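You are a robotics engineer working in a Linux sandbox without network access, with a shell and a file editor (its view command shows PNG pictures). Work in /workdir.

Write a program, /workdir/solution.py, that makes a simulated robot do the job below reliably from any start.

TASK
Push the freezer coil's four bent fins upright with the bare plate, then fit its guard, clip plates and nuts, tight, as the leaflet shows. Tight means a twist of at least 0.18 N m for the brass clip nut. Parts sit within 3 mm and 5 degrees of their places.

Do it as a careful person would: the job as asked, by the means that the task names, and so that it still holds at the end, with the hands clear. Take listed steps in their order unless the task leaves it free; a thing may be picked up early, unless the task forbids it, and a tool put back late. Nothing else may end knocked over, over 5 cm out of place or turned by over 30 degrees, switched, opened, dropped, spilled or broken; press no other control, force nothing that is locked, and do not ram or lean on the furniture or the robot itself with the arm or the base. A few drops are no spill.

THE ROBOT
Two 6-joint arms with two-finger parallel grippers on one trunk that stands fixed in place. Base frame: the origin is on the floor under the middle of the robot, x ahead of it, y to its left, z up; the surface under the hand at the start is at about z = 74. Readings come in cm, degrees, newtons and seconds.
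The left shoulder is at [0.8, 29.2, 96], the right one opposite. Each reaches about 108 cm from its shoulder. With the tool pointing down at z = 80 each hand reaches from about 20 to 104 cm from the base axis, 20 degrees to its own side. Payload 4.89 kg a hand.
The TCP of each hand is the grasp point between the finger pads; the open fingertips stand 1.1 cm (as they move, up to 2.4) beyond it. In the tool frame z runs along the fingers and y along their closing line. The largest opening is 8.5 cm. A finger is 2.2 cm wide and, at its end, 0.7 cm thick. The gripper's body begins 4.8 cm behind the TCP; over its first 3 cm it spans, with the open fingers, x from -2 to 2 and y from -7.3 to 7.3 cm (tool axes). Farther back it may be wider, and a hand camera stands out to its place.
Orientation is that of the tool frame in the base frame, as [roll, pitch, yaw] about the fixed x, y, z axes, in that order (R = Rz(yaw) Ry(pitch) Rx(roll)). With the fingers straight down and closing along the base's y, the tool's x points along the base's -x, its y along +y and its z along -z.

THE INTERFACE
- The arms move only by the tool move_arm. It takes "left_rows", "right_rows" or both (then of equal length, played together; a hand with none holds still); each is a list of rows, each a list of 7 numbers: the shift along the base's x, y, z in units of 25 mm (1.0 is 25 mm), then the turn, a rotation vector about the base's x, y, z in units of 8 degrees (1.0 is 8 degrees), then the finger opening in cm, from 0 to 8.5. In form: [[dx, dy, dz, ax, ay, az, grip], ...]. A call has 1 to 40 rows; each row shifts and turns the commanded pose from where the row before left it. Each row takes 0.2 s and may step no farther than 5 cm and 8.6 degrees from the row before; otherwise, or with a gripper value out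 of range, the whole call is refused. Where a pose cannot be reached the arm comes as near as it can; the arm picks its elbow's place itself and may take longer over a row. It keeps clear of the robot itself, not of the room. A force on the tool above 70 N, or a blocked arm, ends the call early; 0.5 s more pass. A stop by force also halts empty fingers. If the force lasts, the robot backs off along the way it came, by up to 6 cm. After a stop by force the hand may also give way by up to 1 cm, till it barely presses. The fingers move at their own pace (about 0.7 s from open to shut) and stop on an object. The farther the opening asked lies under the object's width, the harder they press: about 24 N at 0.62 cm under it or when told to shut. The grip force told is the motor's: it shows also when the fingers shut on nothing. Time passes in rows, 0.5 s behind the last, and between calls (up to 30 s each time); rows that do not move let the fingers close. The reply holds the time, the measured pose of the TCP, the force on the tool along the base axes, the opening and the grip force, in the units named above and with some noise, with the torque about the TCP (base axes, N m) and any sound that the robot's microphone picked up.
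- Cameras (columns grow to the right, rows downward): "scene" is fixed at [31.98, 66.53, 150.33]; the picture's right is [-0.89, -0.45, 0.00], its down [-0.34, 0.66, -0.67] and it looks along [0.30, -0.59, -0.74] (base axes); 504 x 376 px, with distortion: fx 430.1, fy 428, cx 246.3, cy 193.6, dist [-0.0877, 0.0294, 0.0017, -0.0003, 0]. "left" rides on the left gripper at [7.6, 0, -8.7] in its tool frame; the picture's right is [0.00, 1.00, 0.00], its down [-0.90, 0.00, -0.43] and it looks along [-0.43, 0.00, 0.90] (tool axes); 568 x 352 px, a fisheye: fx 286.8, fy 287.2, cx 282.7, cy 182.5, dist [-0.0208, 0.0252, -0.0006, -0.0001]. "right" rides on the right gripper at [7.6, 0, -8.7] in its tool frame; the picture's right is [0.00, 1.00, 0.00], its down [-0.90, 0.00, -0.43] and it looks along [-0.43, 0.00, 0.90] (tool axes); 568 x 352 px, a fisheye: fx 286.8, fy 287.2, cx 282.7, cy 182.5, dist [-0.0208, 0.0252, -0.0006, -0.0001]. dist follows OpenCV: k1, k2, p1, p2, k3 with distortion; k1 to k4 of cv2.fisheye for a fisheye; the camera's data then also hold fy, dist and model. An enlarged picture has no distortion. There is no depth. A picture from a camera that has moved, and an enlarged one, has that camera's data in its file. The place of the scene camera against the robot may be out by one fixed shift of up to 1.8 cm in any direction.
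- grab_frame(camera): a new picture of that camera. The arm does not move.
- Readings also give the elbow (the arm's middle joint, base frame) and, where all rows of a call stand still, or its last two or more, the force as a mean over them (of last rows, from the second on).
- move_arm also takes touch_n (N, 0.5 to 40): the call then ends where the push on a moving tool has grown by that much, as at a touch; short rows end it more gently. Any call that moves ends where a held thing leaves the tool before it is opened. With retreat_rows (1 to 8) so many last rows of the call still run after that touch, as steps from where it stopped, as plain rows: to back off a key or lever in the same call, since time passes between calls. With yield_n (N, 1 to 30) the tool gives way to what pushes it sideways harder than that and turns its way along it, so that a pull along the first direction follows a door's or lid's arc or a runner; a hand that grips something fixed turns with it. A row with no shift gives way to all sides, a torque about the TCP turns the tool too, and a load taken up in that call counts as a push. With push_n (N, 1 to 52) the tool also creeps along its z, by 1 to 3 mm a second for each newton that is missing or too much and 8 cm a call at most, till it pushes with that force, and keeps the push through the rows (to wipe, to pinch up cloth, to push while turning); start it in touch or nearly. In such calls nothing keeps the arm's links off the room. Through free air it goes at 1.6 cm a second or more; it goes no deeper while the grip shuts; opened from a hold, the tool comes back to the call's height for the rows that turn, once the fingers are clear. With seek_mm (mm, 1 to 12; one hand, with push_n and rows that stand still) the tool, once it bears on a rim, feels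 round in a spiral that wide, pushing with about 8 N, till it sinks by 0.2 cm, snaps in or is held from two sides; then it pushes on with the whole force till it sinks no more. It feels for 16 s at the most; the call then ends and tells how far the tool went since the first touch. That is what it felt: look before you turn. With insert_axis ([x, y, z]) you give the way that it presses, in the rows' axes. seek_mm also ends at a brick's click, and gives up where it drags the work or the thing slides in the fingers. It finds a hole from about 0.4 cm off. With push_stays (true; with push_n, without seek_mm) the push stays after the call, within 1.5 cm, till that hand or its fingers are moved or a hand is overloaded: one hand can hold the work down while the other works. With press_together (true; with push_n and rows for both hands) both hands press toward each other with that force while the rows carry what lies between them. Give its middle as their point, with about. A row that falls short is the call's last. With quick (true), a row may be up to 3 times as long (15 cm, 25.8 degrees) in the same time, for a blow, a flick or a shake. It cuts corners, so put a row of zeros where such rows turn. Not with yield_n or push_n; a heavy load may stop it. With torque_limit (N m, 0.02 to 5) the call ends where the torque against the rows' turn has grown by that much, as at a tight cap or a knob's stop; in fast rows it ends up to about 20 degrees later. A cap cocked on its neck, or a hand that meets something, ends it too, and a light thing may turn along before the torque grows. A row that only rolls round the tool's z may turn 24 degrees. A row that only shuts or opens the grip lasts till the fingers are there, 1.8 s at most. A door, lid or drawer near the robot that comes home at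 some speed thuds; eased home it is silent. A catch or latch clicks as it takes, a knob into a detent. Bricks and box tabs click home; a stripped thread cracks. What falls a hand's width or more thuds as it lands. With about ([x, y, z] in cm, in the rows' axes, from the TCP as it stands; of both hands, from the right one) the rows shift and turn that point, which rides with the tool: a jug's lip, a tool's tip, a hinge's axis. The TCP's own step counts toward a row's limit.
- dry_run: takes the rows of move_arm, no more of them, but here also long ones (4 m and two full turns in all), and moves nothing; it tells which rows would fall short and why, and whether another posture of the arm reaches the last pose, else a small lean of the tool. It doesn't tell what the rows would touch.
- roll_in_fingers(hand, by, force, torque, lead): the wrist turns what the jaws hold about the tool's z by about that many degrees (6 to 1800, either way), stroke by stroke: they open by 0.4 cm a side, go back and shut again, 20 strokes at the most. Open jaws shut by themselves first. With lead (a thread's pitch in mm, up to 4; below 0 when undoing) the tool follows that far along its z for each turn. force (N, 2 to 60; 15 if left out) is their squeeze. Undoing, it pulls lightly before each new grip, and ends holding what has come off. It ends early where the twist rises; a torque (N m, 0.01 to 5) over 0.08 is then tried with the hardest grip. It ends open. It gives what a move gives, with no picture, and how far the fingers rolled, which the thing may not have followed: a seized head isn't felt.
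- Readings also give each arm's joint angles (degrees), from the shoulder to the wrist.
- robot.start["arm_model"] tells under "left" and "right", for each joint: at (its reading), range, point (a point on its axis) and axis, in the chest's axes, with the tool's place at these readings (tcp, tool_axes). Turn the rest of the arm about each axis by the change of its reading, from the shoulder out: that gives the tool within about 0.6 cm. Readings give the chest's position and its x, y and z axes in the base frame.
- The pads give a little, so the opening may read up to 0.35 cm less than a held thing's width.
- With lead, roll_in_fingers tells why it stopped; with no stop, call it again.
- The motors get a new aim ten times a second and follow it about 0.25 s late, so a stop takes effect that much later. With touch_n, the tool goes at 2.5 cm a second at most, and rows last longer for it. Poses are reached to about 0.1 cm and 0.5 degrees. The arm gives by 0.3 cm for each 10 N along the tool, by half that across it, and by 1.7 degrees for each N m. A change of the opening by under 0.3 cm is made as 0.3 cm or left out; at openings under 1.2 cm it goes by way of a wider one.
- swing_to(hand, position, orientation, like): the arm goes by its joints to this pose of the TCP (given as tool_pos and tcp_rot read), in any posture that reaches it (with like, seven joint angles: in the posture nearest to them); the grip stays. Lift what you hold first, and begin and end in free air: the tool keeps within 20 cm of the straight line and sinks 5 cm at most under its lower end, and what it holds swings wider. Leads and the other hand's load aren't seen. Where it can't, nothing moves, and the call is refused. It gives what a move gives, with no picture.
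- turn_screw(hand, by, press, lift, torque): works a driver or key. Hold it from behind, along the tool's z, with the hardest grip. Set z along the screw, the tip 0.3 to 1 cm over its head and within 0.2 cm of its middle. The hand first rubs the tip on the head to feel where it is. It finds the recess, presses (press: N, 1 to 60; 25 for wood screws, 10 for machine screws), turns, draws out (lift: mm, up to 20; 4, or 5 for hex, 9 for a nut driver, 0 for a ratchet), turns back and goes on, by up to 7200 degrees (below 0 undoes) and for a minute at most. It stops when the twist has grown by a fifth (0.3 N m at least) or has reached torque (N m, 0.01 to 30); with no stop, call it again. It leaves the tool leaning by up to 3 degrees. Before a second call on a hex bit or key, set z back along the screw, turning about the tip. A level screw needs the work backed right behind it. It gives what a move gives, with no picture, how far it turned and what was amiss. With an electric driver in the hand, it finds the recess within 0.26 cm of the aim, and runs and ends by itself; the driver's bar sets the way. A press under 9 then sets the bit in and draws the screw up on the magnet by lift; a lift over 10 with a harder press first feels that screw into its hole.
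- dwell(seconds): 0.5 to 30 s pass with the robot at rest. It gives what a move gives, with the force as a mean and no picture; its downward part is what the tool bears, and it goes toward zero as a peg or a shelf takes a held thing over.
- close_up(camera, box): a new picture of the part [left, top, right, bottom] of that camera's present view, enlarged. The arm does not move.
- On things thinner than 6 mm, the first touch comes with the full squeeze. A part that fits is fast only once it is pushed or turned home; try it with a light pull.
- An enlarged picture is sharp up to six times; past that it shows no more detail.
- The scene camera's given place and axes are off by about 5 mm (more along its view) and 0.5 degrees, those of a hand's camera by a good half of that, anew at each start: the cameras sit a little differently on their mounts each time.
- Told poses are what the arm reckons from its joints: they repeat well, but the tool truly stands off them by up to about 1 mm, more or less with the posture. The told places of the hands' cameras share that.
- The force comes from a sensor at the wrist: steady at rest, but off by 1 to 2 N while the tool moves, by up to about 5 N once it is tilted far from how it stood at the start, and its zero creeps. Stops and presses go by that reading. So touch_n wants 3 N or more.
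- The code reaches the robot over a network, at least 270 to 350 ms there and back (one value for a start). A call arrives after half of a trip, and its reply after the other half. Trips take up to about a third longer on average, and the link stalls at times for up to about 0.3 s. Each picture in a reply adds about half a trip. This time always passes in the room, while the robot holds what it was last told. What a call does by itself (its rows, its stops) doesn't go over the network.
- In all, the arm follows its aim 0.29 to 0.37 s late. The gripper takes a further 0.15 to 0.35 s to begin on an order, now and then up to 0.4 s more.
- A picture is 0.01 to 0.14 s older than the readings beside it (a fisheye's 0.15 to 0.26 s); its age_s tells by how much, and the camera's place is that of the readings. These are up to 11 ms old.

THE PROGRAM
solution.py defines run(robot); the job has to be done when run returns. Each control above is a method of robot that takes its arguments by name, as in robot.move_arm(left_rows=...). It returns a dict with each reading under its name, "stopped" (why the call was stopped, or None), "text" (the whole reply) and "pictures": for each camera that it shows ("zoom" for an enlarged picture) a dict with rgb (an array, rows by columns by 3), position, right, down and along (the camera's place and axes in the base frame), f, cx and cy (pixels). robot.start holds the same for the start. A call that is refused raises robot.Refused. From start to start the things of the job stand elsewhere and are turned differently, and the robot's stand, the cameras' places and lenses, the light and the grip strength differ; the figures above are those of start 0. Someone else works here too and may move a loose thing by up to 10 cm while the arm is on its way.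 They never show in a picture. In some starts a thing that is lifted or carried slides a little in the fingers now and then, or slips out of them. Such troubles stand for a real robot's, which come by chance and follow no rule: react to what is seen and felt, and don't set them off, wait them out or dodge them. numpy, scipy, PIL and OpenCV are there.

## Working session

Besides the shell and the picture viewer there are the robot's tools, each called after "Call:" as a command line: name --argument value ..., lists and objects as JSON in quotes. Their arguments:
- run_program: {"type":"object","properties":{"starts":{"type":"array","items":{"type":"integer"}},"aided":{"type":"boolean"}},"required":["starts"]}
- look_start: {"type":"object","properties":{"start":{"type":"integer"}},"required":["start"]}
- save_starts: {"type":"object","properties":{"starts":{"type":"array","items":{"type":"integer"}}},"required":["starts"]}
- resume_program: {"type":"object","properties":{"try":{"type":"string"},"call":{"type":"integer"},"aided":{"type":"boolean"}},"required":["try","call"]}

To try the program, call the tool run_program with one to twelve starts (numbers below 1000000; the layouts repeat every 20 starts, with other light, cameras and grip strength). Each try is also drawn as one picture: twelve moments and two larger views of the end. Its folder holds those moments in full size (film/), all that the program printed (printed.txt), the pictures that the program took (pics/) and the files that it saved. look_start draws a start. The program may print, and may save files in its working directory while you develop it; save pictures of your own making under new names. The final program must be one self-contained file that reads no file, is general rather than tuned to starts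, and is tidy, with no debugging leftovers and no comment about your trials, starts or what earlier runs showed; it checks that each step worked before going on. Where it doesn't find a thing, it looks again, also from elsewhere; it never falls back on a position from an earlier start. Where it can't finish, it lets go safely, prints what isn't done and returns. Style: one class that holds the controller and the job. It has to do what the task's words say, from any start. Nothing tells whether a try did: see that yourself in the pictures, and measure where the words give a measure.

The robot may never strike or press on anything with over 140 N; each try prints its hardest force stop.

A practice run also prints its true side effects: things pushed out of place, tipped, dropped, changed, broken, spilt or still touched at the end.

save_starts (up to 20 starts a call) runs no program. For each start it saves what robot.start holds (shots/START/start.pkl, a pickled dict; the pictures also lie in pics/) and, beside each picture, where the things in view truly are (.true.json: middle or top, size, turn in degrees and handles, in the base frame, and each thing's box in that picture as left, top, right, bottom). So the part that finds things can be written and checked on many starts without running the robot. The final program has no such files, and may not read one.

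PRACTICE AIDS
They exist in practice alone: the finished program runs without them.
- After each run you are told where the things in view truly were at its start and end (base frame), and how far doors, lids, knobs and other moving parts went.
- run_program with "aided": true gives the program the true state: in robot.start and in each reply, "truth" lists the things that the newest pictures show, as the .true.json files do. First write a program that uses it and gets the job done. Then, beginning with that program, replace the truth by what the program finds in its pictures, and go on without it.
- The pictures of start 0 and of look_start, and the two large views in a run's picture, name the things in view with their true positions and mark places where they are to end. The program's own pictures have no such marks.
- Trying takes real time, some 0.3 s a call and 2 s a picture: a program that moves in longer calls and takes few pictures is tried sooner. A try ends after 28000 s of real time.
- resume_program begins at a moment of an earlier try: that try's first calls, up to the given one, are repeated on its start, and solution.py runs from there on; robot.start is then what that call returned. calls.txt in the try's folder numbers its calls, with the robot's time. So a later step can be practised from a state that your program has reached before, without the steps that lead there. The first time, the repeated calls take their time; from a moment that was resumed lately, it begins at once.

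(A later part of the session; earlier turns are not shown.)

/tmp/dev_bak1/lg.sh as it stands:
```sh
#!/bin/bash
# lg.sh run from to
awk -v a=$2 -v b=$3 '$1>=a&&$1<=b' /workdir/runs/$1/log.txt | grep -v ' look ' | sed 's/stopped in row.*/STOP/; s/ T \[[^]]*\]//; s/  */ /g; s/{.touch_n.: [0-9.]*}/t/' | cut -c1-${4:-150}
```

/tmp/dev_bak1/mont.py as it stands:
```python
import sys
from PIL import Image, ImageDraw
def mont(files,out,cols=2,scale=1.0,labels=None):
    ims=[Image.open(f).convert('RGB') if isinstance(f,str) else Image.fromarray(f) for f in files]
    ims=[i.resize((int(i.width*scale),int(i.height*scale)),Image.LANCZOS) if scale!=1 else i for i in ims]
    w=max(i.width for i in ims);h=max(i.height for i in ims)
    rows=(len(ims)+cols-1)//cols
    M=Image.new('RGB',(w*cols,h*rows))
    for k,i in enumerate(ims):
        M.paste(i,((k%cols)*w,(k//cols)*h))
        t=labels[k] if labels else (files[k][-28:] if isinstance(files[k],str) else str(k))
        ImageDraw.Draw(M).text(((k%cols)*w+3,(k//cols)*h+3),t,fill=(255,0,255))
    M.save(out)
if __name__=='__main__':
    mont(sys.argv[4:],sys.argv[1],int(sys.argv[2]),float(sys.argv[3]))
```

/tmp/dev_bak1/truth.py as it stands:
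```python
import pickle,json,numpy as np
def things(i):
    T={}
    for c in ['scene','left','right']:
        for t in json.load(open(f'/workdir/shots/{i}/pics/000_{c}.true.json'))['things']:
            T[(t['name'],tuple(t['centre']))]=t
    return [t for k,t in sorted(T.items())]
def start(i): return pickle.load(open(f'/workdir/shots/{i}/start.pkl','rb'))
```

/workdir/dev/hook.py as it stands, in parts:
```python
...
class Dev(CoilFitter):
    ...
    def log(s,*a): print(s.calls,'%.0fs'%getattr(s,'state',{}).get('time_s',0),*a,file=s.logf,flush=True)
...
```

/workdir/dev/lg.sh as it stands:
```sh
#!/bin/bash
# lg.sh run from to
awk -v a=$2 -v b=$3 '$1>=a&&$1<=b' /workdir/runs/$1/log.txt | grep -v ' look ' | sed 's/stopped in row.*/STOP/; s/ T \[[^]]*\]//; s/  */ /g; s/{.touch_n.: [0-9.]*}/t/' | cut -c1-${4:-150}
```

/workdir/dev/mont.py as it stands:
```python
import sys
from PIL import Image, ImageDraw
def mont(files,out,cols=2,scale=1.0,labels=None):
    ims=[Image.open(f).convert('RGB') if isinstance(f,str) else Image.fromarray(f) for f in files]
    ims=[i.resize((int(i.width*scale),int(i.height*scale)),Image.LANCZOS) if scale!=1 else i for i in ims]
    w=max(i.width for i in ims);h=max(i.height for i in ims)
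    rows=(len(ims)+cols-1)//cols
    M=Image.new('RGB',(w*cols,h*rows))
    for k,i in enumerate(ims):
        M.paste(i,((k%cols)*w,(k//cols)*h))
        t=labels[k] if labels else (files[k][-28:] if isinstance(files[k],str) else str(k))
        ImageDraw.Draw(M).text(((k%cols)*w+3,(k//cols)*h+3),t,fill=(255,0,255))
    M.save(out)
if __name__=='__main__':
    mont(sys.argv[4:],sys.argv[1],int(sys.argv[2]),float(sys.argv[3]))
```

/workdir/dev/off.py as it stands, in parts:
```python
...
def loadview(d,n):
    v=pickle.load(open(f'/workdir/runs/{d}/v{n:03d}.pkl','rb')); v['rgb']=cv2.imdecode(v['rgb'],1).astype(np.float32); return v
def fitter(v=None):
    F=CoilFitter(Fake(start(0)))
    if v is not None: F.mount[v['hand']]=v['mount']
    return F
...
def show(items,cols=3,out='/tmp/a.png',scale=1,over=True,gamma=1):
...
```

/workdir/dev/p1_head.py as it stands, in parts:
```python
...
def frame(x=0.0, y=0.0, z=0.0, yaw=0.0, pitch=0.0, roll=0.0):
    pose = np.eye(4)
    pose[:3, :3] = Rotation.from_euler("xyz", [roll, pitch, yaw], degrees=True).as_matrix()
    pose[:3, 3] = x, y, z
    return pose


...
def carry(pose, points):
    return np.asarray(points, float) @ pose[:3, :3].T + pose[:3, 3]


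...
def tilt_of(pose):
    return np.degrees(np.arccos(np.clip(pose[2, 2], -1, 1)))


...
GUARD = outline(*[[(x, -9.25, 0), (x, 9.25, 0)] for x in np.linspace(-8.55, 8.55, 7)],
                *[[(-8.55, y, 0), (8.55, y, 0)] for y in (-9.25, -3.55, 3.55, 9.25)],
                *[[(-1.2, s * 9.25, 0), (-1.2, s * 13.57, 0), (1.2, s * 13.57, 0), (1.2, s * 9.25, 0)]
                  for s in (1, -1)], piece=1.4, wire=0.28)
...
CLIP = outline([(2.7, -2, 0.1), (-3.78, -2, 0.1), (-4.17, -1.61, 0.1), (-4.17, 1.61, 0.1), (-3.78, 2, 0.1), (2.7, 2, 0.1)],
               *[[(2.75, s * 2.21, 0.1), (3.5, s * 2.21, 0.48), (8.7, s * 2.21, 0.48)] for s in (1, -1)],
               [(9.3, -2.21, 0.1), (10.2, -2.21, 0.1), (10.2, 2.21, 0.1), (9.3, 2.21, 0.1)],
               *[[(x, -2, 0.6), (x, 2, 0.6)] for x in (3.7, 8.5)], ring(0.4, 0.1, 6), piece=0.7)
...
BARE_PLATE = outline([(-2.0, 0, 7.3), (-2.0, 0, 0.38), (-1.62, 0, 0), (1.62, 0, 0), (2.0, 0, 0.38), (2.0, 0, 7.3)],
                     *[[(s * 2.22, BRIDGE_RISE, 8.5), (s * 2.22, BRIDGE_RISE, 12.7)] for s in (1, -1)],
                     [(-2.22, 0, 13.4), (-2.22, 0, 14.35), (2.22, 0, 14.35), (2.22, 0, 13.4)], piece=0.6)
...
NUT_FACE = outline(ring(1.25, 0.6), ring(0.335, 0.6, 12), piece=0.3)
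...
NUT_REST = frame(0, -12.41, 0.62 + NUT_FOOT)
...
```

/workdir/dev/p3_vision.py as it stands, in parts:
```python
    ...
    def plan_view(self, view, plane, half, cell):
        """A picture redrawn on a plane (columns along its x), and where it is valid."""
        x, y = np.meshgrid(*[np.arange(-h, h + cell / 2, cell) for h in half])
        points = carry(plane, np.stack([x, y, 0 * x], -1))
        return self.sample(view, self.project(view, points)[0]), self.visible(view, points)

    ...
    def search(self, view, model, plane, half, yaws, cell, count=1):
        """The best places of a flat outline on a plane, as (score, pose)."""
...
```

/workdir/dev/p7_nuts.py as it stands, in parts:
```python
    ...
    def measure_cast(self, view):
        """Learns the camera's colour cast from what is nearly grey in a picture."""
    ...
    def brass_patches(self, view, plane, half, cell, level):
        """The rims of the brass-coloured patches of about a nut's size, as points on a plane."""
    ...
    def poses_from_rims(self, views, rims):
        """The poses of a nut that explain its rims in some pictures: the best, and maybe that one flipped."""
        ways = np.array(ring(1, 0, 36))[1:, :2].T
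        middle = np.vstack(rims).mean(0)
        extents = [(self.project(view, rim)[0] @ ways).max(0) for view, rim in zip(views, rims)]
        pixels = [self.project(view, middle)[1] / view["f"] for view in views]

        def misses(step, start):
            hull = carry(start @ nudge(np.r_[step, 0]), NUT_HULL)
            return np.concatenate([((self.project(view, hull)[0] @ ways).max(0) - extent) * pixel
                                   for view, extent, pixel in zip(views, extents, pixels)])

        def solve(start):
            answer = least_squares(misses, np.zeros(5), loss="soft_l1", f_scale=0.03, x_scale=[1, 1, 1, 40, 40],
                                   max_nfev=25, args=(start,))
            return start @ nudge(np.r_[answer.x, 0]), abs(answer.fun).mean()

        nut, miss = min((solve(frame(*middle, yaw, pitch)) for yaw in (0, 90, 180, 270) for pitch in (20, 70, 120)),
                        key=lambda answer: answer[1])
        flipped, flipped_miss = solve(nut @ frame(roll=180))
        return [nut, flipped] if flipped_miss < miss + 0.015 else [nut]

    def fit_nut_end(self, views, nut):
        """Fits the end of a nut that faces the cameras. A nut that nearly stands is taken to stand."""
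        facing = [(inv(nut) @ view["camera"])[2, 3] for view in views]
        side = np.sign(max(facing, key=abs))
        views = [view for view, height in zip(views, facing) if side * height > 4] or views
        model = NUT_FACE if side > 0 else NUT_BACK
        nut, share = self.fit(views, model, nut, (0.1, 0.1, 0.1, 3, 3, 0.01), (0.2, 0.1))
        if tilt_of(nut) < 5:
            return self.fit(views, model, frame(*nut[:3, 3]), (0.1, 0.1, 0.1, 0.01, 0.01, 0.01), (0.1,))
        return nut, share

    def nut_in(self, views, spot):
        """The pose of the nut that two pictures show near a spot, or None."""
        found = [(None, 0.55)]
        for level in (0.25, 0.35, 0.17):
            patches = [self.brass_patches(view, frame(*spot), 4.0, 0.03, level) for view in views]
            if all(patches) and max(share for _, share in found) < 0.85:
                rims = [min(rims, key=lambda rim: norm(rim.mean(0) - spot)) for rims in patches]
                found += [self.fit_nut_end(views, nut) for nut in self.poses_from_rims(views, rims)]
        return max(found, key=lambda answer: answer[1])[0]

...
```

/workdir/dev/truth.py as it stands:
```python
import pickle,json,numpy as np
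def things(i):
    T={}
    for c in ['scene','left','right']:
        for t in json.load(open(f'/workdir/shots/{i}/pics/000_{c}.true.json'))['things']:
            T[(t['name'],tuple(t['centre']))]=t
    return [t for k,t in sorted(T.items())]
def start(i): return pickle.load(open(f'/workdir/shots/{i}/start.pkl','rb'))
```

```bash
cd /workdir; grep -n -E "plan|MISHAP" runs/015_start{43,45,54,57}/log.txt | cut -d/ -f2- | cut -c1-210 | grep -v "no loose"; dev/lg.sh 015_start54 300 318 150;  awk '$1>=310&&$1<=335' runs/015_start54/log.txt | grep look
```

```text
015_start43/log.txt:245:189 392s MISHAP a part was missed or slipped out of the fingers
015_start43/log.txt:272:210 432s MISHAP a part slipped in the fingers
015_start43/log.txt:363:281 561s plan -1.49 tilt 0.00021286205375874184 at [ -5.18 -26.37  -5.82] grasp z [ 0. -0. -1.] -10.00000001397213 False
015_start43/log.txt:422:324 806s plan 1.19 tilt 0.00033127957752078204 at [-12.61 -33.67  -5.78] grasp z [ 0.    0.5  -0.87] 89.99999998706865 (array([ 0.49,  0.12, -0.87]), np.float64(14.0371248951212))
015_start43/log.txt:447:342 848s MISHAP a nut did not stay where it was set down
015_start45/log.txt:310:236 477s plan 0.8 tilt 48.23881024637864 at [-17.97   3.03  -6.43] grasp z [ 0.47 -0.07 -0.88] -3.991483019673437 (array([-0.32, -0.13, -0.94]), np.float64(22.760568834127998))
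015_start45/log.txt:335:254 523s plan 0.14 tilt 11.848129680171393 at [ -0.08 -12.47   1.78] grasp z [ 0.04 -0.01 -1.  ] 18.315578772744733 (array([-0.16, -0.07, -0.98]), np.float64(22.760568834127998))
015_start45/log.txt:359:271 563s plan 0.17 tilt 14.062319844857527 at [ -0.36 -12.51   1.83] grasp z [ 0.07  0.   -1.  ] 21.022887760509594 (array([-0.16, -0.07, -0.98]), np.float64(22.760568834127998))
015_start45/log.txt:382:287 601s plan 0.14 tilt 11.321866064799533 at [ -0.42 -12.62   1.8 ] grasp z [ 0.02  0.01 -1.  ] 18.95265296237708 (array([-0.16, -0.07, -0.98]), np.float64(22.760568834127998))
015_start45/log.txt:406:304 640s MISHAP a nut could not be stood upright
015_start45/log.txt:428:321 672s plan 0.14 tilt 0.00021069881258688195 at [-14.62 -25.42  -5.93] grasp z [ 0. -0. -1.] 60.000000008130904 False
015_start54/log.txt:336:255 520s plan -1.49 tilt 0.00030341654760717915 at [-15.19  -7.9   -5.79] grasp z [ 0.  0. -1.] 10.000000019601863 False
015_start54/log.txt:394:298 796s plan 0.64 tilt 44.17571687362799 at [-18.12 -21.45  -6.45] grasp z [ 0.4  -0.11 -0.91] -6.304248647672849 (array([-0.34, -0.05, -0.94]), np.float64(9.120182220431836))
015_start54/log.txt:419:316 840s MISHAP a nut did not stay where it was set down
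015_start57/log.txt:286:220 468s MISHAP a part met something above its seat
015_start57/log.txt:321:248 528s MISHAP a part met something above its seat
015_start57/log.txt:383:297 626s plan -1.42 tilt 9.566456557718095e-05 at [ -4.6  -26.7   -5.85] grasp z [ 0. -0. -1.] 80.00000000728134 False
015_start57/log.txt:444:342 877s plan 5.99 tilt 88.20529303748874 at [ 13.75 -31.56  -6.41] grasp z [-0.63 -0.02 -0.78] 11.336673481768837 (array([ 0.68,  0.36, -0.64]), np.float64(27.979303437221965))
015_start57/log.txt:449:346 893s MISHAP the fingers met something on their way to a part
015_start57/log.txt:474:366 931s plan 7.2 tilt 87.60940735884346 at [ 13.93 -31.56  -6.59] grasp z [-0.72 -0.17 -0.67] 10.856835663485683 (array([ 0.57,  0.3 , -0.77]), np.float64(27.966033186412783))
015_start57/log.txt:479:370 947s MISHAP the fingers met something on their way to a part
015_start57/log.txt:505:391 987s plan 7.22 tilt 87.40093778853378 at [ 13.92 -31.54  -6.57] grasp z [-0.72 -0.17 -0.68] 10.754265586547003 (array([ 0.57,  0.3 , -0.77]), np.float64(27.957346823017893))
015_start57/log.txt:529:409 1037s MISHAP a nut did not stay where it was set down
300 804s . move r [ 52.05 -21.02 80.68] [-175.8 24. 175.4] F [1.1, 1.0, 0.7] op 3.95 0.0 
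301 806s . move r t [ 53.67 -21.44 76.99] [-175.8 24. 175.4] F [-0.2, 1.1, -0.1] op 3.95 0.0 
302 809s . move r [ 53.67 -21.44 76.99] [-175.8 24. 175.4] F [0.1, 0.8, -0.2] op 2.6 16.0 
303 812s . move r [ 53.62 -21.47 79.49] [-175.8 24. 175.4] F [0.3, 0.7, -0.4] op 2.6 15.9 
304 814s . move r [ 53.65 -21.43 88.51] [-175.8 24. 175.4] F [0.7, 0.7, -0.4] op 2.6 15.7 
305 816s . move r [ 74.42 -16.14 88.45] [ 179.9 -19.9 -170.7] F [-1.5, -1.1, -1.2] op 2.6 15.9 
306 819s . move r [ 74.45 -16.14 86.57] [ 179.9 -19.8 -170.7] F [-2.2, -0.5, -1.1] op 2.6 16.1 
307 821s . move r t [ 74.42 -16.13 85.4 ] [ 179.9 -19.8 -170.7] F [-2.3, -1.0, 0.4] op 2.6 16.2 STOP
308 823s . move r [ 74.41 -16.13 85.4 ] [ 179.9 -19.8 -170.7] F [-2.4, -0.9, -0.4] op 4.03 0.0 
309 826s . move r [ 75.81 -15.88 89.18] [ 179.9 -19.8 -170.7] F [-1.6, -0.8, -1.5] op 4.03 0.2 
310 828s . move r [ 75.83 -15.87 100.94] [ 179.9 -19.8 -170.7] F [-1.4, -1.3, -0.6] op 4.03 0.0 
311 830s . move r [ 67.35 -17.16 101. ] [-179.8 5.9 -175.6] F [0.3, -0.3, -0.6] op 4.03 0.1 
312 833s . move r [ 67.36 -17.16 100.99] [-179.8 5.9 -175.6] F [0.3, -0.5, -0.4] op 4.03 0.1 
314 834s . move r [ 72.32 -22.75 100.96] [-179.8 6. -100.7] F [-0.6, -0.3, -1.4] op 4.03 0.0 
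315 839s . move r [ 72.31 -22.74 100.96] [-179.8 6. -100.7] F [-0.8, -0.4, -1.5] op 4.03 0.0 
316 840s fit NUT_BACK [69, 70] share 0.33 at [ 73.96 -16.3 83.79] yaw 90.05 step [ 0.07 -0.01 0. ] [ 0.69 -0.32 0. ] 
316 840s fit NUT_FACE [69, 70] share 0.26 at [ 73.92 -16.22 83.92] yaw -90.89 step [-0.05 -0.01 -0. ] [-0.88 -4.55 0. ] 
316 840s fit NUT_BACK [69, 70] share 0.22 at [ 73.98 -16.17 83.88] yaw -111.58 step [-0. -0.01 -0.05] [-3.22 2.96 0. ] 
316 840s fit NUT_FACE [69, 70] share 0.19 at [ 74.05 -16.17 84.25] yaw 69.80 step [-0.05 -0.03 0.03] [-1.06 -0.52 0. ] 
316 840s fit NUT_BACK [69, 70] share 0.36 at [ 73.91 -16.32 83.82] yaw 83.32 step [ 0.04 0.02 -0.08] [ 0.69 -3.15 -0. ] 
316 840s fit NUT_FACE [69, 70] share 0.38 at [ 73.91 -16.3 83.79] yaw -98.93 step [ 0.06 -0.01 0.01] [ 1.23 4.36 -0. ] 
316 840s MISHAP a nut did not stay where it was set down
317 840s . move r [ 72.3 -22.92 108.91] [-179.8 6. -100.7] F [0.3, 0.2, -1.3] op 4.03 0.1 
318 845s . move r [ 72.8 -3.31 108.94] [179.9 -0.1 169.2] F [-0.1, -0.2, -0.6] op 4.03 0.1 
313 834s look right 69
316 840s look right 70
320 851s look right 71
324 858s look right 72
326 862s look right 73
330 868s look right 74
333 873s look right 75
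```

```bash
cd /workdir && cat > /tmp/m.py <<'E'
exec(open('dev/off.py').read())
import re
def looks(d,c): return [int(l.split()[-1]) for l in open(f'runs/{d}/log.txt') if ' look ' in l and l.split()[0].isdigit() and int(l.split()[0])<=c][-2:]
ims=[]
for d,c in(('015_start54',316),('015_start43',342),('015_start45',254),('015_start57',409)):
  for n in looks(d,c):
    v=loadview(d,n);F=fitter(v);F.measure_cast(loadview(d,n-3));pl=v['coil']@NUT_REST
    im=F.plan_view(v,pl,(4,4),.03)[0].astype(np.uint8).copy()
    for p in F.brass_patches(v,pl,4,.03,.25):
        q=np.rint((carry(inv(pl),p)[:,:2]+4)/.03).astype(int); im[q[:,1],q[:,0]]=(255,0,255)
    ims.append(im); print(d,n,F.cast)
mont(ims,'/tmp/a.png',4,1.2)
E
python3 /tmp/m.py
```

```text
015_start54 69 [-0.02  0.   -0.05]
015_start54 70 [-0.01  0.   -0.05]
015_start43 73 [-0.01  0.   -0.02]
015_start43 74 [-0.01  0.   -0.02]
015_start45 54 [ 0.    0.   -0.03]
015_start45 55 [ 0.    0.   -0.03]
015_start57 88 [-0.01  0.   -0.01]
015_start57 89 [-0.01  0.   -0.01]
```

View /tmp/a.png

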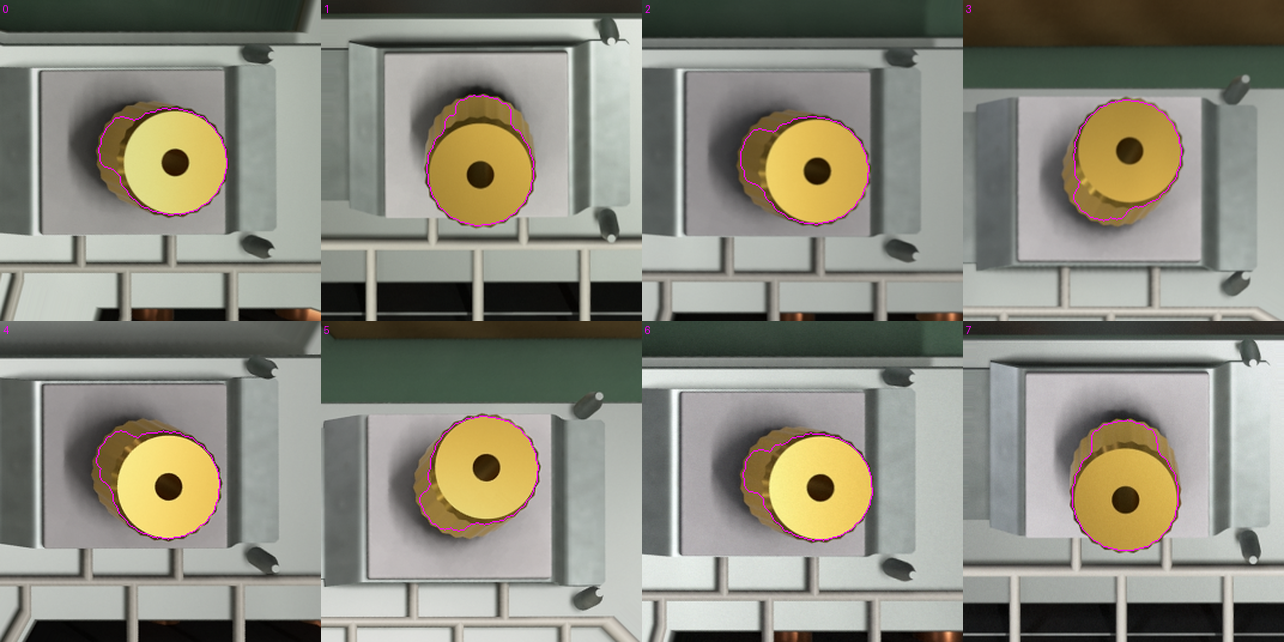

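```bash
cd /workdir && python3 - <<'E'
p='dev/p7_nuts.py'; s=open(p).read()
s=s.replace('''        """The poses of a nut that explain its rims in some pictures: the best, and maybe that one flipped."""''','''        """Poses of a nut that may explain its rims in some pictures: the best, that one flipped, and standing."""''')
s=s.replace('''        return [nut, flipped] if flipped_miss < miss + 0.015 else [nut]
''','''        return [nut, frame(*nut[:3, 3])] + [flipped] * int(flipped_miss < miss + 0.015)
''')
s=s.replace("(0.1, 0.1, 0.1, 3, 3, 0.01), (0.2, 0.1))","(0.2, 0.2, 0.2, 5, 5, 0.01), (0.3, 0.2, 0.1))")
s=s.replace('''        found = [(None, 0.55)]
        for level in (0.25, 0.35, 0.17):''','''        found = [(None, 0.6)]
        for level in (0.16, 0.25, 0.35):''').replace("< 0.85:","< 0.9:")
open(p,'w').write(s)
E
cat > /tmp/n.py <<'E'
exec(open('dev/off.py').read())
import re
from multiprocessing import Pool
sets=[(f'014_start{s}',s,(57 if s==39 else 52)+k) for s in(25,26,35,37,38,39) for k in(0,2)]
for d in sorted(glob.glob('runs/015*')):
    sets+=[(d[5:],int(d.split('start')[1]),n) for n in sorted({int(m) for m in re.findall(r'fit NUT_\w+ \[(\d+), \d+\]',open(d+'/log.txt').read())})]
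def one(a):
    d,s,n=a
    vs=[loadview(d,n+k) for k in(0,1)];F=fitter(vs[0]);F.measure_cast(loadview(d,10));C=vs[0]['coil']
    A=sum(np.eye(3)-np.outer(v['camera'][:3,2],v['camera'][:3,2]) for v in vs);b=sum((np.eye(3)-np.outer(v['camera'][:3,2],v['camera'][:3,2]))@v['camera'][:3,3] for v in vs)
    spot=np.linalg.solve(A,b)
    P=F.nut_in(vs,spot)
    if P is None: return f'{s} {n} None {carry(inv(C),spot)}'
    T=[t for t in things(s%20) if 'nut' in t['name']]; t=min(T,key=lambda t:norm(P[:3,3]-t['centre']))
    return f"{s} {n} {(inv(C)@P)[:3,3]} tilt {tilt_of(P):.0f}/{t['tilt'] if norm(P[:3,3]-t['centre'])<1 else '-'} {F.fit_nut_end(vs,P)[1]:.2f}"
with Pool(4) as p: r=p.map(one,sets)
for a,b in zip(r[::2],r[1::2]+['']): print(a.ljust(55),b)
E
nproc; python3 /tmp/n.py
```

```text
2
25 52 [-14.67 -25.42  -5.74] tilt 0/0 0.99              25 54 [-18.03   3.04  -6.42] tilt 48/49 0.97
26 52 [  6.13 -26.47  -5.77] tilt 0/0 1.00              26 54 [ 13.19 -32.9   -6.53] tilt 12/13 0.94
35 52 [-18.87  -2.43  -6.46] tilt 90/90 1.00            35 54 [  2.35 -25.99  -5.84] tilt 0/0 1.00
37 52 [ -4.62 -26.69  -5.83] tilt 0/0 1.00              37 54 [ 13.9  -31.54  -6.58] tilt 88/90 0.78
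38 52 [ -6.46 -34.28  -5.93] tilt 0/0 1.00              38 54 [  2.12 -37.18  -6.56] tilt 41/42 0.81
39 57 [-15.3   -2.57  -5.84] tilt 0/0 1.00              39 59 [ 21.05 -24.57  -6.77] tilt 0/0 1.00
43 61 [ -5.18 -26.37  -5.82] tilt 0/0 0.99              43 71 [-12.61 -33.67  -5.77] tilt 0/0 1.00
43 73 [ -0.09 -12.27   1.88] tilt 0/- 0.96              45 52 [-17.96   3.03  -6.42] tilt 48/49 0.79
45 54 [ -0.16 -12.49   1.79] tilt 0/- 1.00              45 56 [ -0.41 -12.53   1.8 ] tilt 0/- 0.96
45 58 [ -0.48 -12.64   1.81] tilt 0/- 1.00              45 60 [ -0.22 -12.47   1.82] tilt 0/- 0.99
45 65 [-14.62 -25.42  -5.93] tilt 0/0 1.00              48 52 [-15.49 -14.41  -5.85] tilt 0/0 1.00
48 56 [-10.4  -20.    -5.82] tilt 0/- 1.00              48 67 [  1.19 -34.92  -5.83] tilt 0/0 0.93
54 57 [-15.19  -7.9   -5.79] tilt 0/0 1.00              54 67 [-18.12 -21.45  -6.45] tilt 44/48 0.97
54 69 [ -0.03 -12.48   1.82] tilt 0/- 0.92              57 63 [ -4.6  -26.69  -5.85] tilt 0/0 0.97
57 74 [ 14.   -31.65  -6.79] tilt 88/90 0.61            57 88 [  0.04 -12.37   1.8 ] tilt 0/- 0.93
```

```bash
cd /workdir && dev/lg.sh 015_start47 186 199 160; grep -h "short" runs/015_start*/log.txt | awk '{printf "%s%.2f ",($3=="nut"?"n":""),$NF}'; echo; grep -h -E "nut height|twist|roll" runs/015_start{48,54}/log.txt | cut -c1-200 | sed 's/{.by.*0.3}//'
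```

```text
186 378s fit CLIP [40] share 0.83 at [48.34 -0.51 77.76] yaw 8.75 step [-0. -0.01 0.01] [-0.08 -0.25 -0.01] 
187 378s . move r [52.13 0.08 85.84] [-180. -0.7 -170.8] F [0.0, 0.0, 0.8] op 5.6 0.1 
188 381s . move r [52.04 0.1 81.84] [-179.9 -0.2 -170.8] F [0.0, 0.6, 0.7] op 5.6 0.0 
189 382s . move r t [52.01 0.08 79.82] [-179.9 -0.2 -170.8] F [-0.4, 0.0, 0.6] op 5.6 0.1 
190 385s . move r [52.01 0.08 79.83] [-179.9 -0.2 -170.8] F [-0.5, -0.4, 1.5] op 4.39 16.4 
191 387s . move r [52.02 0.09 82.32] [-179.9 -0.2 -170.8] F [0.0, -0.2, -0.8] op 4.39 17.6 
192 390s fit CLIP [41] share 0.78 at [48.35 -0.45 80.25] yaw 9.09 step [ 0.01 0.05 -0. ] [ 0.02 -0.12 0.34] 
193 390s . move r [52.02 0.09 88.53] [-179.9 -0.2 -170.8] F [-0.3, 0.3, -1.0] op 4.39 16.4 
194 392s . move r [40.77 32.56 88.5 ] [ 179.7 0. -170.8] F [-0.1, -0.3, -0.5] op 4.39 17.0 
195 396s . move r [40.8 32.56 85.98] [ 179.7 0. -170.8] F [-0.2, 0.0, 0.0] op 4.39 17.3 
196 397s fit CLIP [42] share 0.79 at [37.12 32.06 83.89] yaw 9.11 step [-0.01 0.03 -0. ] [0.18 0.27 0.02] 
197 397s . move r [40.79 32.58 85.44] [ 179.7 0. -170.8] F [-0.5, -0.2, -0.3] op 4.39 17.5 
198 399s . move r t [40.75 32.59 84.35] [ 179.7 0. -170.8] F [-0.1, 0.5, 1.1] op 4.39 17.3 STOP
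198 402s short 0.3709642427084816
199 402s . move r [40.71 32.6 85.85] [ 179.7 0. -170.8] F [-0.1, -0.2, -0.9] op 4.39 16.7 
199 404s MISHAP a part met something above its seat
0.07 0.32 0.10 n0.19 0.06 0.15 0.21 n0.18 0.08 0.37 0.33 0.55 0.56 0.62 0.60 0.58 0.14 0.18 0.22 n0.12 n0.24 0.07 0.28 0.32 n0.19 -0.01 0.11 0.40 0.05 0.15 0.36 0.37 0.18 n0.14 0.05 0.27 
272 572s    . roll r  [73.85 15.16 85.33] [179.4  -0.2  56.3] F [-0.1, 0.3, -0.2] T [-0.06, -0.03, 0.01] op 4.11 0.1  ['fingers rolled: 1010.0', 'strokes: 7']
273 638s nut height 0.43385973087529806 [ 0.1  -0.02  2.3 ]
275 643s    . roll r  [73.85 15.15 84.94] [-179.8    0.1   57.2] F [0.5, 0.2, 0.4] T [-0.05, 0.06, 0.01] op 3.96 0.0  ['fingers rolled: 1010.0', 'strokes: 7']
276 711s nut height 0.1662252150230188 [ 0.1  -0.03  1.91]
278 716s    . roll r  [73.85 15.18 84.9 ] [-179.9    0.3 -106. ] F [0.3, 0.3, 0.5] T [-0.07, 0.04, 0.01] op 4.11 0.1 the twist at the wrist rose to the torque a
279 755s nut height 0.08437470767438526 [ 0.1  -0.    1.87]
282 770s twist [ 0.1   0.13 24.  ]
318 839s    . roll r  [68.05 -8.97 85.38] [179.4   0.3  47. ] F [0.1, -0.3, 0.0] T [0.01, 0.01, 0.01] op 3.96 0.1  ['fingers rolled: 1020.0', 'strokes: 7']
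319 906s nut height 0.39226149610236405 [ 0.06 -0.02  2.36]
321 911s    . roll r  [68.1  -8.95 84.89] [-179.4   -0.7   46.8] F [0.5, -0.5, 0.2] T [0.05, 0.07, 0.04] op 3.96 0.0  ['fingers rolled: 1020.0', 'strokes: 7']
322 978s nut height 0.1289552094227986 [0.1  0.02 1.87]
324 983s    . roll r  [68.05 -8.91 84.94] [-179.9    0.   -59.4] F [1.0, -0.2, 0.1] T [0.02, 0.14, 0.02] op 3.96 0.1 the twist at the wrist rose to the torque a
325 1061s nut height 0.09288034493110331 [0.04 0.04 1.92]
328 1076s twist [-0.23 -0.37 15.6 ]
269 550s    . roll r  [72.63  9.32 85.36] [-179.4    0.4   59.1] F [-0.6, -0.1, -0.7] T [0.06, -0.1, 0.01] op 3.93 0.1  ['fingers rolled: 1010.0', 'strokes: 7']
270 616s nut height 0.4756135496614178 [ 0.05 -0.04  2.18]
272 621s    . roll r  [72.63  9.39 85.08] [179.4   0.1  58.7] F [-1.1, -0.1, -0.6] T [0.04, -0.18, -0.02] op 4.08 0.1  ['fingers rolled: 1010.0', 'strokes: 7']
273 687s nut height 0.16990452134974987 [0.04 0.03 1.9 ]
275 692s    . roll r  [72.68  9.33 84.94] [180.   -0.5 -25.3] F [-0.7, -0.5, -0.6] T [0.12, -0.1, -0.02] op 4.03 0.1 the twist at the wrist rose to the torque a
276 746s nut height 0.048190810777938964 [ 0.1  -0.02  1.76]
279 762s twist [ 0.   0.  15.7]
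```

```bash
cd /workdir && for r in "48 278 284" "48 324 330" "54 275 281"; do set -- $r; awk -v a=$2 -v b=$3 '$1>=a&&$1<=b' runs/015_start$1/log.txt | grep -E "\. (move|roll)" | sed 's/  */ /g; s/the commanded pose.*//; s/.stopped: the.*//' | cut -c1-290; echo; done; python3 - <<'E'
exec(open('dev/off.py').read())
def looks(d,c): return [int(l.split()[-1]) for l in open(f'runs/{d}/log.txt') if ' look ' in l and l.split()[0].isdigit() and int(l.split()[0])<=c][-1]
show([('015_start47',looks('015_start47',c)) for c in(255,284)]+[('015_start48',looks('015_start48',279))],3,'/tmp/a.png',0.9)
E
```

```text
278 716s . roll r {'by': 1080, 'lead': 1.0, 'torque': 0.3} [73.85 15.18 84.9 ] [-179.9 0.3 -106. ] F [0.3, 0.3, 0.5] T [-0.07, 0.04, 0.01] op 4.11 0.1 the twist at the wrist rose to the torque asked for ['fingers rolled: 155.0', 'strokes: 5', 
280 755s . move r [73.86 15.17 84.92] [179.8 0.1 166.7] F [0.8, 0.2, 0.1] T [-0.06, 0.11, 0.02] op 4.07 0.1 
281 759s . move r [73.85 15.14 84.92] [179.8 0.1 166.8] F [0.4, -0.2, -0.2] T [0.06, 0.02, 0.07] op 2.66 17.4 
282 762s . move r {'torque_limit': 0.25} [73.84 15.15 84.92] [179.9 -0.1 142.8] F [0.5, -0.7, 0.3] T [0.03, 0.11, 0.24] op 2.59 17.0 
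283 770s . move r [73.84 15.15 84.92] [-180. -0.1 142.6] F [-0.3, -0.6, 0.8] T [0.06, 0.03, 0.15] op 2.59 17.2 
284 771s . move r [73.84 15.15 84.93] [179.9 -0.1 142.6] F [0.3, -0.2, 0.3] T [0.0, 0.05, 0.02] op 4.03 0.0 

324 983s . roll r {'by': 1080, 'lead': 1.0, 'torque': 0.3} [68.05 -8.91 84.94] [-179.9 0. -59.4] F [1.0, -0.2, 0.1] T [0.02, 0.14, 0.02] op 3.96 0.1 the twist at the wrist rose to the torque asked for ['fingers rolled: 578.0', 'strokes: 10', 
326 1061s . move r [68.07 -8.93 84.95] [-179.7 0.1 166.7] F [0.3, 0.0, 0.1] T [-0.02, 0.05, 0.01] op 3.96 0.0 
327 1067s . move r [68.08 -8.95 84.96] [-179.8 -0.3 166.8] F [1.1, 0.0, -0.3] T [-0.17, 0.1, 0.0] op 2.66 17.9 
328 1069s . move r {'torque_limit': 0.25} [68.06 -8.95 84.96] [-180. 0.1 151.2] F [0.7, 0.4, -0.1] T [-0.08, 0.12, -0.13] op 2.59 17.0 stopped in row 21 (right hand): the torque grew by the amount asked; 
329 1076s . move r [68.06 -8.94 84.96] [180. 0.1 151.5] F [1.1, 0.4, -0.2] T [-0.03, -0.01, 0.01] op 2.59 17.0 
330 1077s . move r [68.06 -8.95 84.96] [180. 0.1 151.5] F [0.6, 0.4, -0.1] T [-0.09, 0.1, 0.01] op 4.03 0.0 

275 692s . roll r {'by': 1080, 'lead': 1.0, 'torque': 0.3} [72.68 9.33 84.94] [180. -0.5 -25.3] F [-0.7, -0.5, -0.6] T [0.12, -0.1, -0.02] op 4.03 0.1 the twist at the wrist rose to the torque asked for ['fingers rolled: 395.0', 'strokes: 7', 
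277 746s . move r [72.71 9.33 84.95] [-180. 0. 169.1] F [-0.5, 0.6, -0.1] T [-0.03, -0.08, -0.02] op 4.03 0.0 
278 752s . move r [72.71 9.34 84.96] [-180. 0. 169.1] F [-1.2, 0.0, 0.4] T [0.03, -0.09, -0.03] op 2.68 15.9 
279 755s . move r {'torque_limit': 0.25} [72.72 9.31 84.96] [-180. 0. 153.4] F [0.2, 0.8, -0.3] T [-0.06, 0.01, -0.03] op 2.65 14.7 stopped in row 21 (right hand): the torque grew by the amount asked; 
280 762s . move r [72.72 9.31 84.96] [180. 0. 153.5] F [-0.4, 0.2, 0.4] T [-0.07, 0.04, 0.0] op 2.65 15.1 
281 764s . move r [72.72 9.31 84.96] [180. 0. 153.5] F [0.2, 0.5, -0.3] T [-0.03, 0.02, -0.02] op 3.95 0.1 
```

View /tmp/a.png

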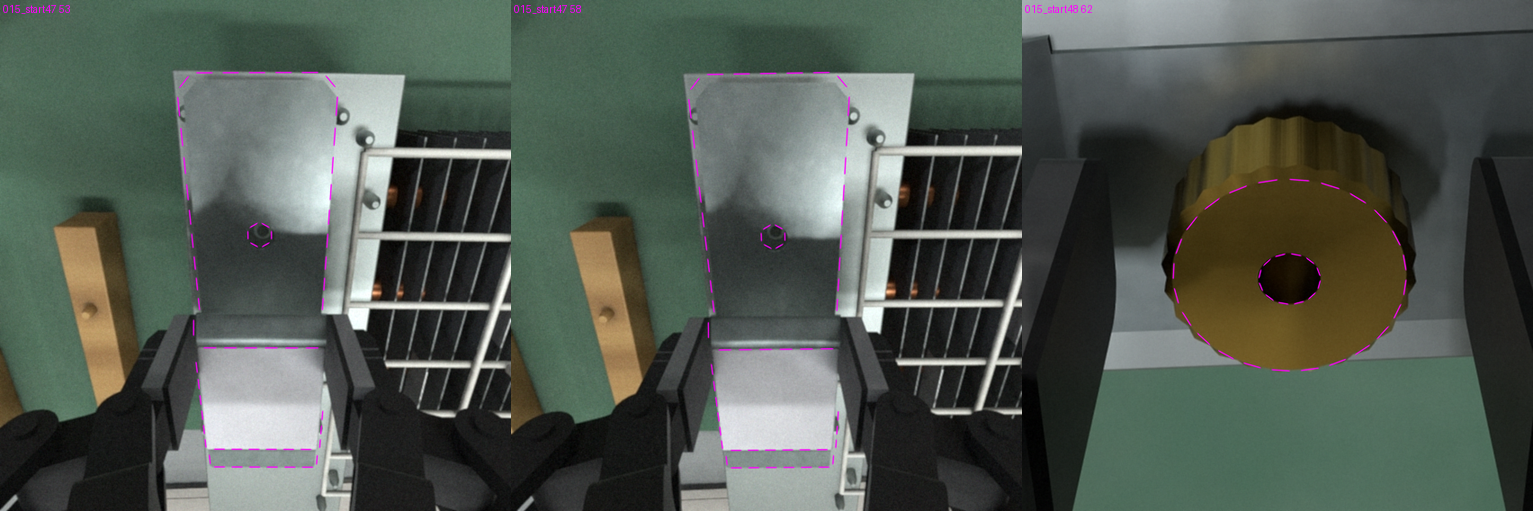

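```bash
cd /workdir && echo 43; dev/lg.sh 015_start43 182 210 135 | grep -v FLANGES; echo 59; dev/lg.sh 015_start59 177 185 135; echo 55;  dev/lg.sh 015_start55 222 253 135 | grep -v FLANGES; echo 48;  dev/lg.sh 015_start48 239 244 135
```

```text
43
182 377s . move r [ 77.16 -21.41 92.31] [-179.9 -0.9 -176.2] F [-0.1, -0.3, 0.0] op 2.0 0.0 
183 379s . move r [ 77.15 -21.39 85.96] [-179.9 -0.9 -176.2] F [-0.1, -0.1, 0.0] op 2.0 0.0 
184 381s fit CLIP [40] share 0.87 at [ 73.33 -21.6 77.88] yaw 3.71 step [-0. 0.03 0.02] [-0.04 -0.16 -0.01] 
185 381s . move r [ 77.14 -21.39 85.97] [-179.7 -0.5 -176.2] F [0.2, -0.2, -0.1] op 5.6 0.0 
186 384s . move r [ 77.05 -21.37 81.99] [-179.7 -0.5 -176.2] F [0.0, -0.1, 0.1] op 5.6 0.1 
187 386s . move r t [ 77.05 -21.36 79.96] [-179.7 -0.5 -176.2] F [0.5, -0.3, 0.2] op 5.6 0.1 
188 388s . move r [ 77.05 -21.35 79.96] [-179.7 -0.4 -176.2] F [0.2, 0.0, 0.6] op 4.4 22.1 
189 390s . move r [ 77.03 -21.35 82.45] [-179.7 -0.4 -176.2] F [0.2, 0.2, -1.0] op 3.79 0.0 STOP
189 392s MISHAP a part was missed or slipped out of the fingers
190 392s . move r [ 77.03 -21.35 82.45] [-179.7 -0.4 -176.2] F [0.3, 0.3, -0.9] op 5.19 0.0 
191 395s . move r [ 76.98 -21.35 90.44] [-179.7 -0.4 -176.2] F [0.2, -0.1, -0.6] op 5.19 0.0 
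192 398s . move r [ 77.03 -21.34 104.23] [-179.7 -0.4 -176.2] F [0.3, -0.1, -0.3] op 5.19 0.1 
193 400s . move r [ 68.24 -0.41 104.24] [-179.9 -0.1 -176.2] F [0.4, 0.0, -0.2] op 5.19 0.0 
195 403s . move r [ 81.41 -21.14 104.22] [ 180. -10. -176.1] F [0.5, 0.6, -0.5] op 5.19 0.0 
196 407s . move r [ 81.4 -21.1 92.28] [ 180. -10. -176.1] F [0.3, 0.2, -0.2] op 5.19 0.1 
197 409s fit CLIP [42] share 0.79 at [ 73.26 -21.54 77.86] yaw 3.79 step [-0.03 0.07 0.02] [-0.15 0.42 0.07] 
198 409s . move r [ 77.04 -21.31 92.32] [-179.7 -0.5 -176.2] F [0.2, 0.2, 0.0] op 5.19 0.0 
199 411s . move r [ 77.05 -21.31 85.94] [-179.7 -0.5 -176.2] F [0.0, 0.0, -0.2] op 5.19 0.0 
200 413s fit CLIP [43] share 0.84 at [ 73.26 -21.55 77.85] yaw 3.76 step [ 0. -0.01 -0.01] [-0.06 -0.01 -0.03] 
201 413s . move r [ 77.04 -21.31 85.95] [-179.7 -0.5 -176.2] F [-0.1, 0.0, -0.2] op 5.6 0.0 
202 416s . move r [ 77.02 -21.33 81.89] [-179.7 -0.5 -176.2] F [0.1, -0.1, 0.0] op 5.6 0.1 
203 418s . move r t [ 77.01 -21.31 79.91] [-179.7 -0.5 -176.2] F [0.3, 0.2, 0.1] op 5.6 0.1 
204 420s . move r [ 77.01 -21.32 79.93] [-179.7 -0.5 -176.2] F [0.4, 0.1, 0.0] op 4.4 22.5 
205 422s . move r [ 77.02 -21.32 82.42] [-179.7 -0.5 -176.2] F [0.2, 0.0, -1.3] op 4.4 22.3 
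206 425s fit CLIP [44] share 0.90 at [ 73.24 -21.51 80.32] yaw 3.85 step [-0.03 0.05 -0.03] [ 0.6 -0.12 0.1 ] 
207 425s . move r [ 77.01 -21.29 88.5 ] [-179.7 -0.3 -176.2] F [0.3, -0.3, -0.4] op 3.79 0.1 STOP
208 427s . move r [68.69 12.04 88.48] [-179.2 -0.3 -176.2] F [0.3, -0.2, -0.2] op 3.79 0.1 
209 430s . move r [68.73 12.02 86.1 ] [-179.2 -0.3 -176.2] F [0.3, 0.1, -0.3] op 3.79 0.0 
210 432s fit CLIP [45] share 0.26 at [64.65 11.96 84.48] yaw 3.35 step [-0.3 0.17 0.5 ] [ 0.44 5.88 -0.48] 
210 432s MISHAP a part slipped in the fingers
59
177 373s . move r [ 66.24 -19.75 85.76] [-179.9 -0.7 -170. ] F [-0.8, -0.5, 0.3] op 5.6 0.1 
178 376s . move r [ 66.11 -19.76 81.81] [-179.6 0.1 -170. ] F [-0.5, -0.3, 0.8] op 5.6 0.1 
179 378s . move r t [ 66.12 -19.76 79.83] [-179.6 0.1 -170. ] F [-0.8, -0.1, 0.6] op 5.6 0.0 
180 380s . move r [ 66.11 -19.76 79.84] [-179.6 0.1 -170. ] F [-1.0, 0.3, 0.7] op 4.4 17.6 
181 382s . move r [ 66.11 -19.76 82.33] [-179.6 0.1 -170. ] F [-0.6, 0.2, -1.3] op 4.4 18.0 
182 385s fit CLIP [41] share 0.79 at [ 62.47 -20.37 80.23] yaw 10.07 step [-0. 0.01 0.01] [0.31 0.09 0.08] 
183 385s . move r [ 66.07 -19.78 88.55] [-179.6 0. -170. ] F [-0.9, 0.6, 0.0] op 4.4 18.0 
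184 388s . move r [54.66 11.18 88.53] [-179.4 0.6 -170. ] F [-0.6, -0.1, 0.5] op 3.56 0.1 STOP
184 391s MISHAP the right hand did not arrive (STOP
185 391s . move r [54.67 11.17 88.54] [-179.3 0.6 -170. ] F [-0.7, 0.0, 0.2] op 4.96 0.1 
55
222 445s fit CLIP [48] share 0.82 at [ 61.17 -16.12 83.94] yaw 13.81 step [-0.03 -0. 0.03] [-0. -0.04 -0.08] 
223 445s . move r [ 64.84 -15.18 85.31] [ 179.9 -0.5 -166.1] F [1.0, -0.8, 0.2] op 4.39 19.6 
224 447s . move r t [ 64.93 -15.12 84.33] [ 179.9 -0.5 -166.1] F [0.3, -0.6, 0.7] op 4.39 19.8 STOP
224 450s short 0.4040261736540316
225 450s . move r [ 64.87 -15.15 85.89] [ 179.9 -0.5 -166.1] F [0.7, -0.6, -0.7] op 4.39 19.5 
225 452s MISHAP a part met something above its seat
226 452s . move r [ 64.85 -15.14 89. ] [ 179.9 -0.5 -166.1] F [0.4, -0.8, -0.6] op 4.39 19.6 
227 453s . move r [ 75.07 -31.26 88.97] [ 179.9 -1. -166.1] F [0.4, -0.2, -0.7] op 4.39 19.7 
228 456s . move r [ 75.07 -31.23 82.73] [ 179.8 -1. -166.1] F [0.5, 0.0, -0.2] op 4.39 19.1 
229 458s . move r t [ 75.06 -31.24 80.06] [ 179.8 -1. -166.1] F [0.1, -0.6, 1.1] op 4.39 19.8 STOP
230 461s . move r [ 75.06 -31.24 80.06] [ 179.9 -1. -166.1] F [0.3, -1.0, 0.6] op 5.85 0.0 
231 463s . move r [ 75.04 -31.23 87.98] [ 179.9 -1. -166.1] F [0.6, -0.8, 0.0] op 5.85 0.0 
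232 466s . move r [ 75.06 -31.23 104.21] [ 179.9 -1. -166.1] F [0.5, -0.4, 0.1] op 5.85 0.0 
233 469s . move r [ 60.63 -3.39 104.16] [ 179.9 0. -166.1] F [0.2, -0.6, 0.5] op 5.85 0.0 
234 472s . move r [ 60.64 -3.41 104.16] [ 179.9 0. -166.1] F [0.5, -0.8, 0.7] op 5.85 0.0 
236 474s . move r [ 79.46 -30.26 104.19] [-179.9 -10.2 -166.1] F [0.4, -0.6, 0.3] op 5.85 0.1 
237 478s . move r [ 79.49 -30.29 92.26] [-179.9 -10.2 -166.1] F [0.1, -0.8, 0.3] op 5.85 0.0 
238 480s fit CLIP [50] share 0.84 at [ 71.45 -32.17 77.76] yaw 13.97 step [-0.04 0.03 -0.09] [-0.07 0.77 0.12] 
239 480s . move r [ 75.18 -31.25 92.3 ] [-179.6 -1. -166.1] F [0.3, -0.3, 0.0] op 5.85 0.0 
240 482s . move r [ 75.19 -31.28 85.78] [-179.6 -1. -166.1] F [0.2, -1.0, 1.1] op 5.85 0.2 
241 484s fit CLIP [51] share 0.91 at [ 71.4 -32.2 77.77] yaw 13.97 step [-0.05 -0.02 0.01] [-0.06 -0.38 -0.01] 
242 484s . move r [ 75.19 -31.28 85.79] [-179.6 -1. -166.1] F [0.6, -0.7, 0.8] op 5.56 0.1 
243 487s . move r [ 75.04 -31.28 81.88] [-179.8 -0.5 -166.1] F [0.3, -0.3, 0.5] op 5.56 0.0 
244 489s . move r t [ 75.06 -31.27 79.86] [-179.8 -0.5 -166.1] F [0.5, -0.4, 0.6] op 5.56 0.0 
245 491s . move r [ 75.06 -31.28 79.87] [-179.8 -0.4 -166.1] F [0.5, -0.4, 0.5] op 4.39 19.2 
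246 494s . move r [ 75.08 -31.3 82.38] [-179.8 -0.4 -166.1] F [0.1, -0.1, -1.2] op 4.39 19.2 
247 496s fit CLIP [52] share 0.82 at [ 71.44 -32.24 80.27] yaw 13.95 step [ 0.01 -0.02 -0.01] [-0.53 -0.08 -0.02] 
248 496s . move r [ 75.07 -31.29 88.53] [-179.8 -0.4 -166.1] F [0.0, -0.2, -1.1] op 4.39 19.2 
249 499s . move r [ 64.85 -15.17 88.53] [ 179.5 -0.1 -166.1] F [0.1, 0.2, 0.0] op 3.8 0.1 STOP
250 502s . move r [ 64.85 -15.18 86.01] [ 179.5 -0.1 -166.1] F [0.5, -0.7, 0.3] op 3.8 0.1 
251 503s fit CLIP [53] share 0.46 at [ 61.32 -16.25 84.24] yaw 15.59 step [ 0.07 -0.18 0.36] [ 0.14 -1.3 1.64] 
251 503s MISHAP a part slipped in the fingers
252 503s . move r [ 64.84 -15.18 86.01] [ 179.5 -0.1 -166.1] F [0.7, -0.9, 0.1] op 5.2 0.1 
253 506s . move r [ 64.85 -15.19 94.05] [ 179.5 -0.1 -166.1] F [0.1, -0.1, -0.1] op 5.2 0.1 
48
239 496s fit NUT_FACE [52, 53] share 1.00 at [58.46 -8.74 75.99] yaw -179.12 step [-0.01 -0.02 0.04] [ 3.69 -0.51 0. ] 
239 496s fit NUT_FACE [52, 53] share 1.00 at [58.46 -8.75 75.99] yaw 0.00 step [-0.01 -0.01 0. ] [ 0. -0. 0.] 
239 496s fit NUT_BACK [52, 53] share 0.69 at [58.46 -8.74 76. ] yaw 0.88 step [-0.01 0.02 -0.05] [ 3.61 0.23 -0. ] 
239 496s plan -1.5 tilt 0.0001252605531490562 at [-15.49 -14.41 -5.85] grasp z [ 0. 0. -1.] 20.00000000056969 False
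240 496s . move r [58.43 -8.7 93.04] [ 179.8 0.1 -159.9] F [0.3, -0.6, -0.2] op 4.03 0.0 
241 503s . move r [58.43 -8.67 81.76] [ 179.8 0.1 -159.9] F [0.3, 0.5, 0.9] op 4.03 0.1 
242 505s . move r t [58.4 -8.71 77.8 ] [ 179.8 0.1 -159.9] F [0.4, -0.1, 0.4] op 4.03 0.1 
243 509s . move r [58.4 -8.7 77.81] [ 179.8 0.1 -159.9] F [0.2, -0.1, 0.4] op 2.11 0.0 
244 511s . move r [58.37 -8.68 80.33] [ 179.8 0.1 -159.9] F [0.4, 0.1, 0.0] op 2.15 0.0 
244 514s MISHAP a part was missed or slipped out of the fingers
```

```bash
cd /workdir && python3 - <<'E'
import glob,re
for d in sorted(glob.glob('runs/01[45]_*')):
    o=[]
    for l in open(d+'/log.txt'):
        m=re.search(r'^(\d+) \S+ fit (BARE_PLATE|GUARD|CLIP|NUT_FACE) \[\d+\] share (\S+) .*step \[(.*)\] \[(.*)\]',l)
        if m and m[2] in('BARE_PLATE','GUARD'):
            t=[float(x) for x in m[4].split()];r=[float(x) for x in m[5].split()]
            if max(map(abs,t))>0.33 or max(map(abs,r))>1.2: o.append((m[1],m[2][:2],m[3],t,r))
    print(d[5:],o[:3])
E
python3 - <<'E'
exec(open('/workdir/dev/off.py').read())
def looks(d,c): return [int(l.split()[-1]) for l in open(f'runs/{d}/log.txt') if ' look ' in l and l.split()[0].isdigit() and int(l.split()[0])<=c][-1]
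show([('015_start55',looks('015_start55',c)) for c in(258,436,440)]+[('015_start59',looks('015_start59',c)) for c in(190,250,256)],3,'/tmp/a.png',0.9)
E
```

```text
014_start23 []
014_start25 []
014_start26 [('151', 'GU', '0.21', [-0.15, 0.15, -0.03], [-0.44, 2.17, -0.32]), ('155', 'GU', '0.19', [0.07, -0.3, 0.08], [3.87, -0.03, -0.26]), ('157', 'GU', '0.22', [0.05, -0.02, 0.56], [1.97, 0.97, -0.22])]
014_start27 []
014_start28 []
014_start34 []
014_start35 []
014_start37 []
014_start38 []
014_start39 []
015_start43 []
015_start45 []
015_start47 []
015_start48 []
015_start54 [('163', 'GU', '0.99', [-0.1, 0.06, -0.04], [-1.91, -4.24, -0.28])]
015_start55 []
015_start57 []
015_start59 []
```

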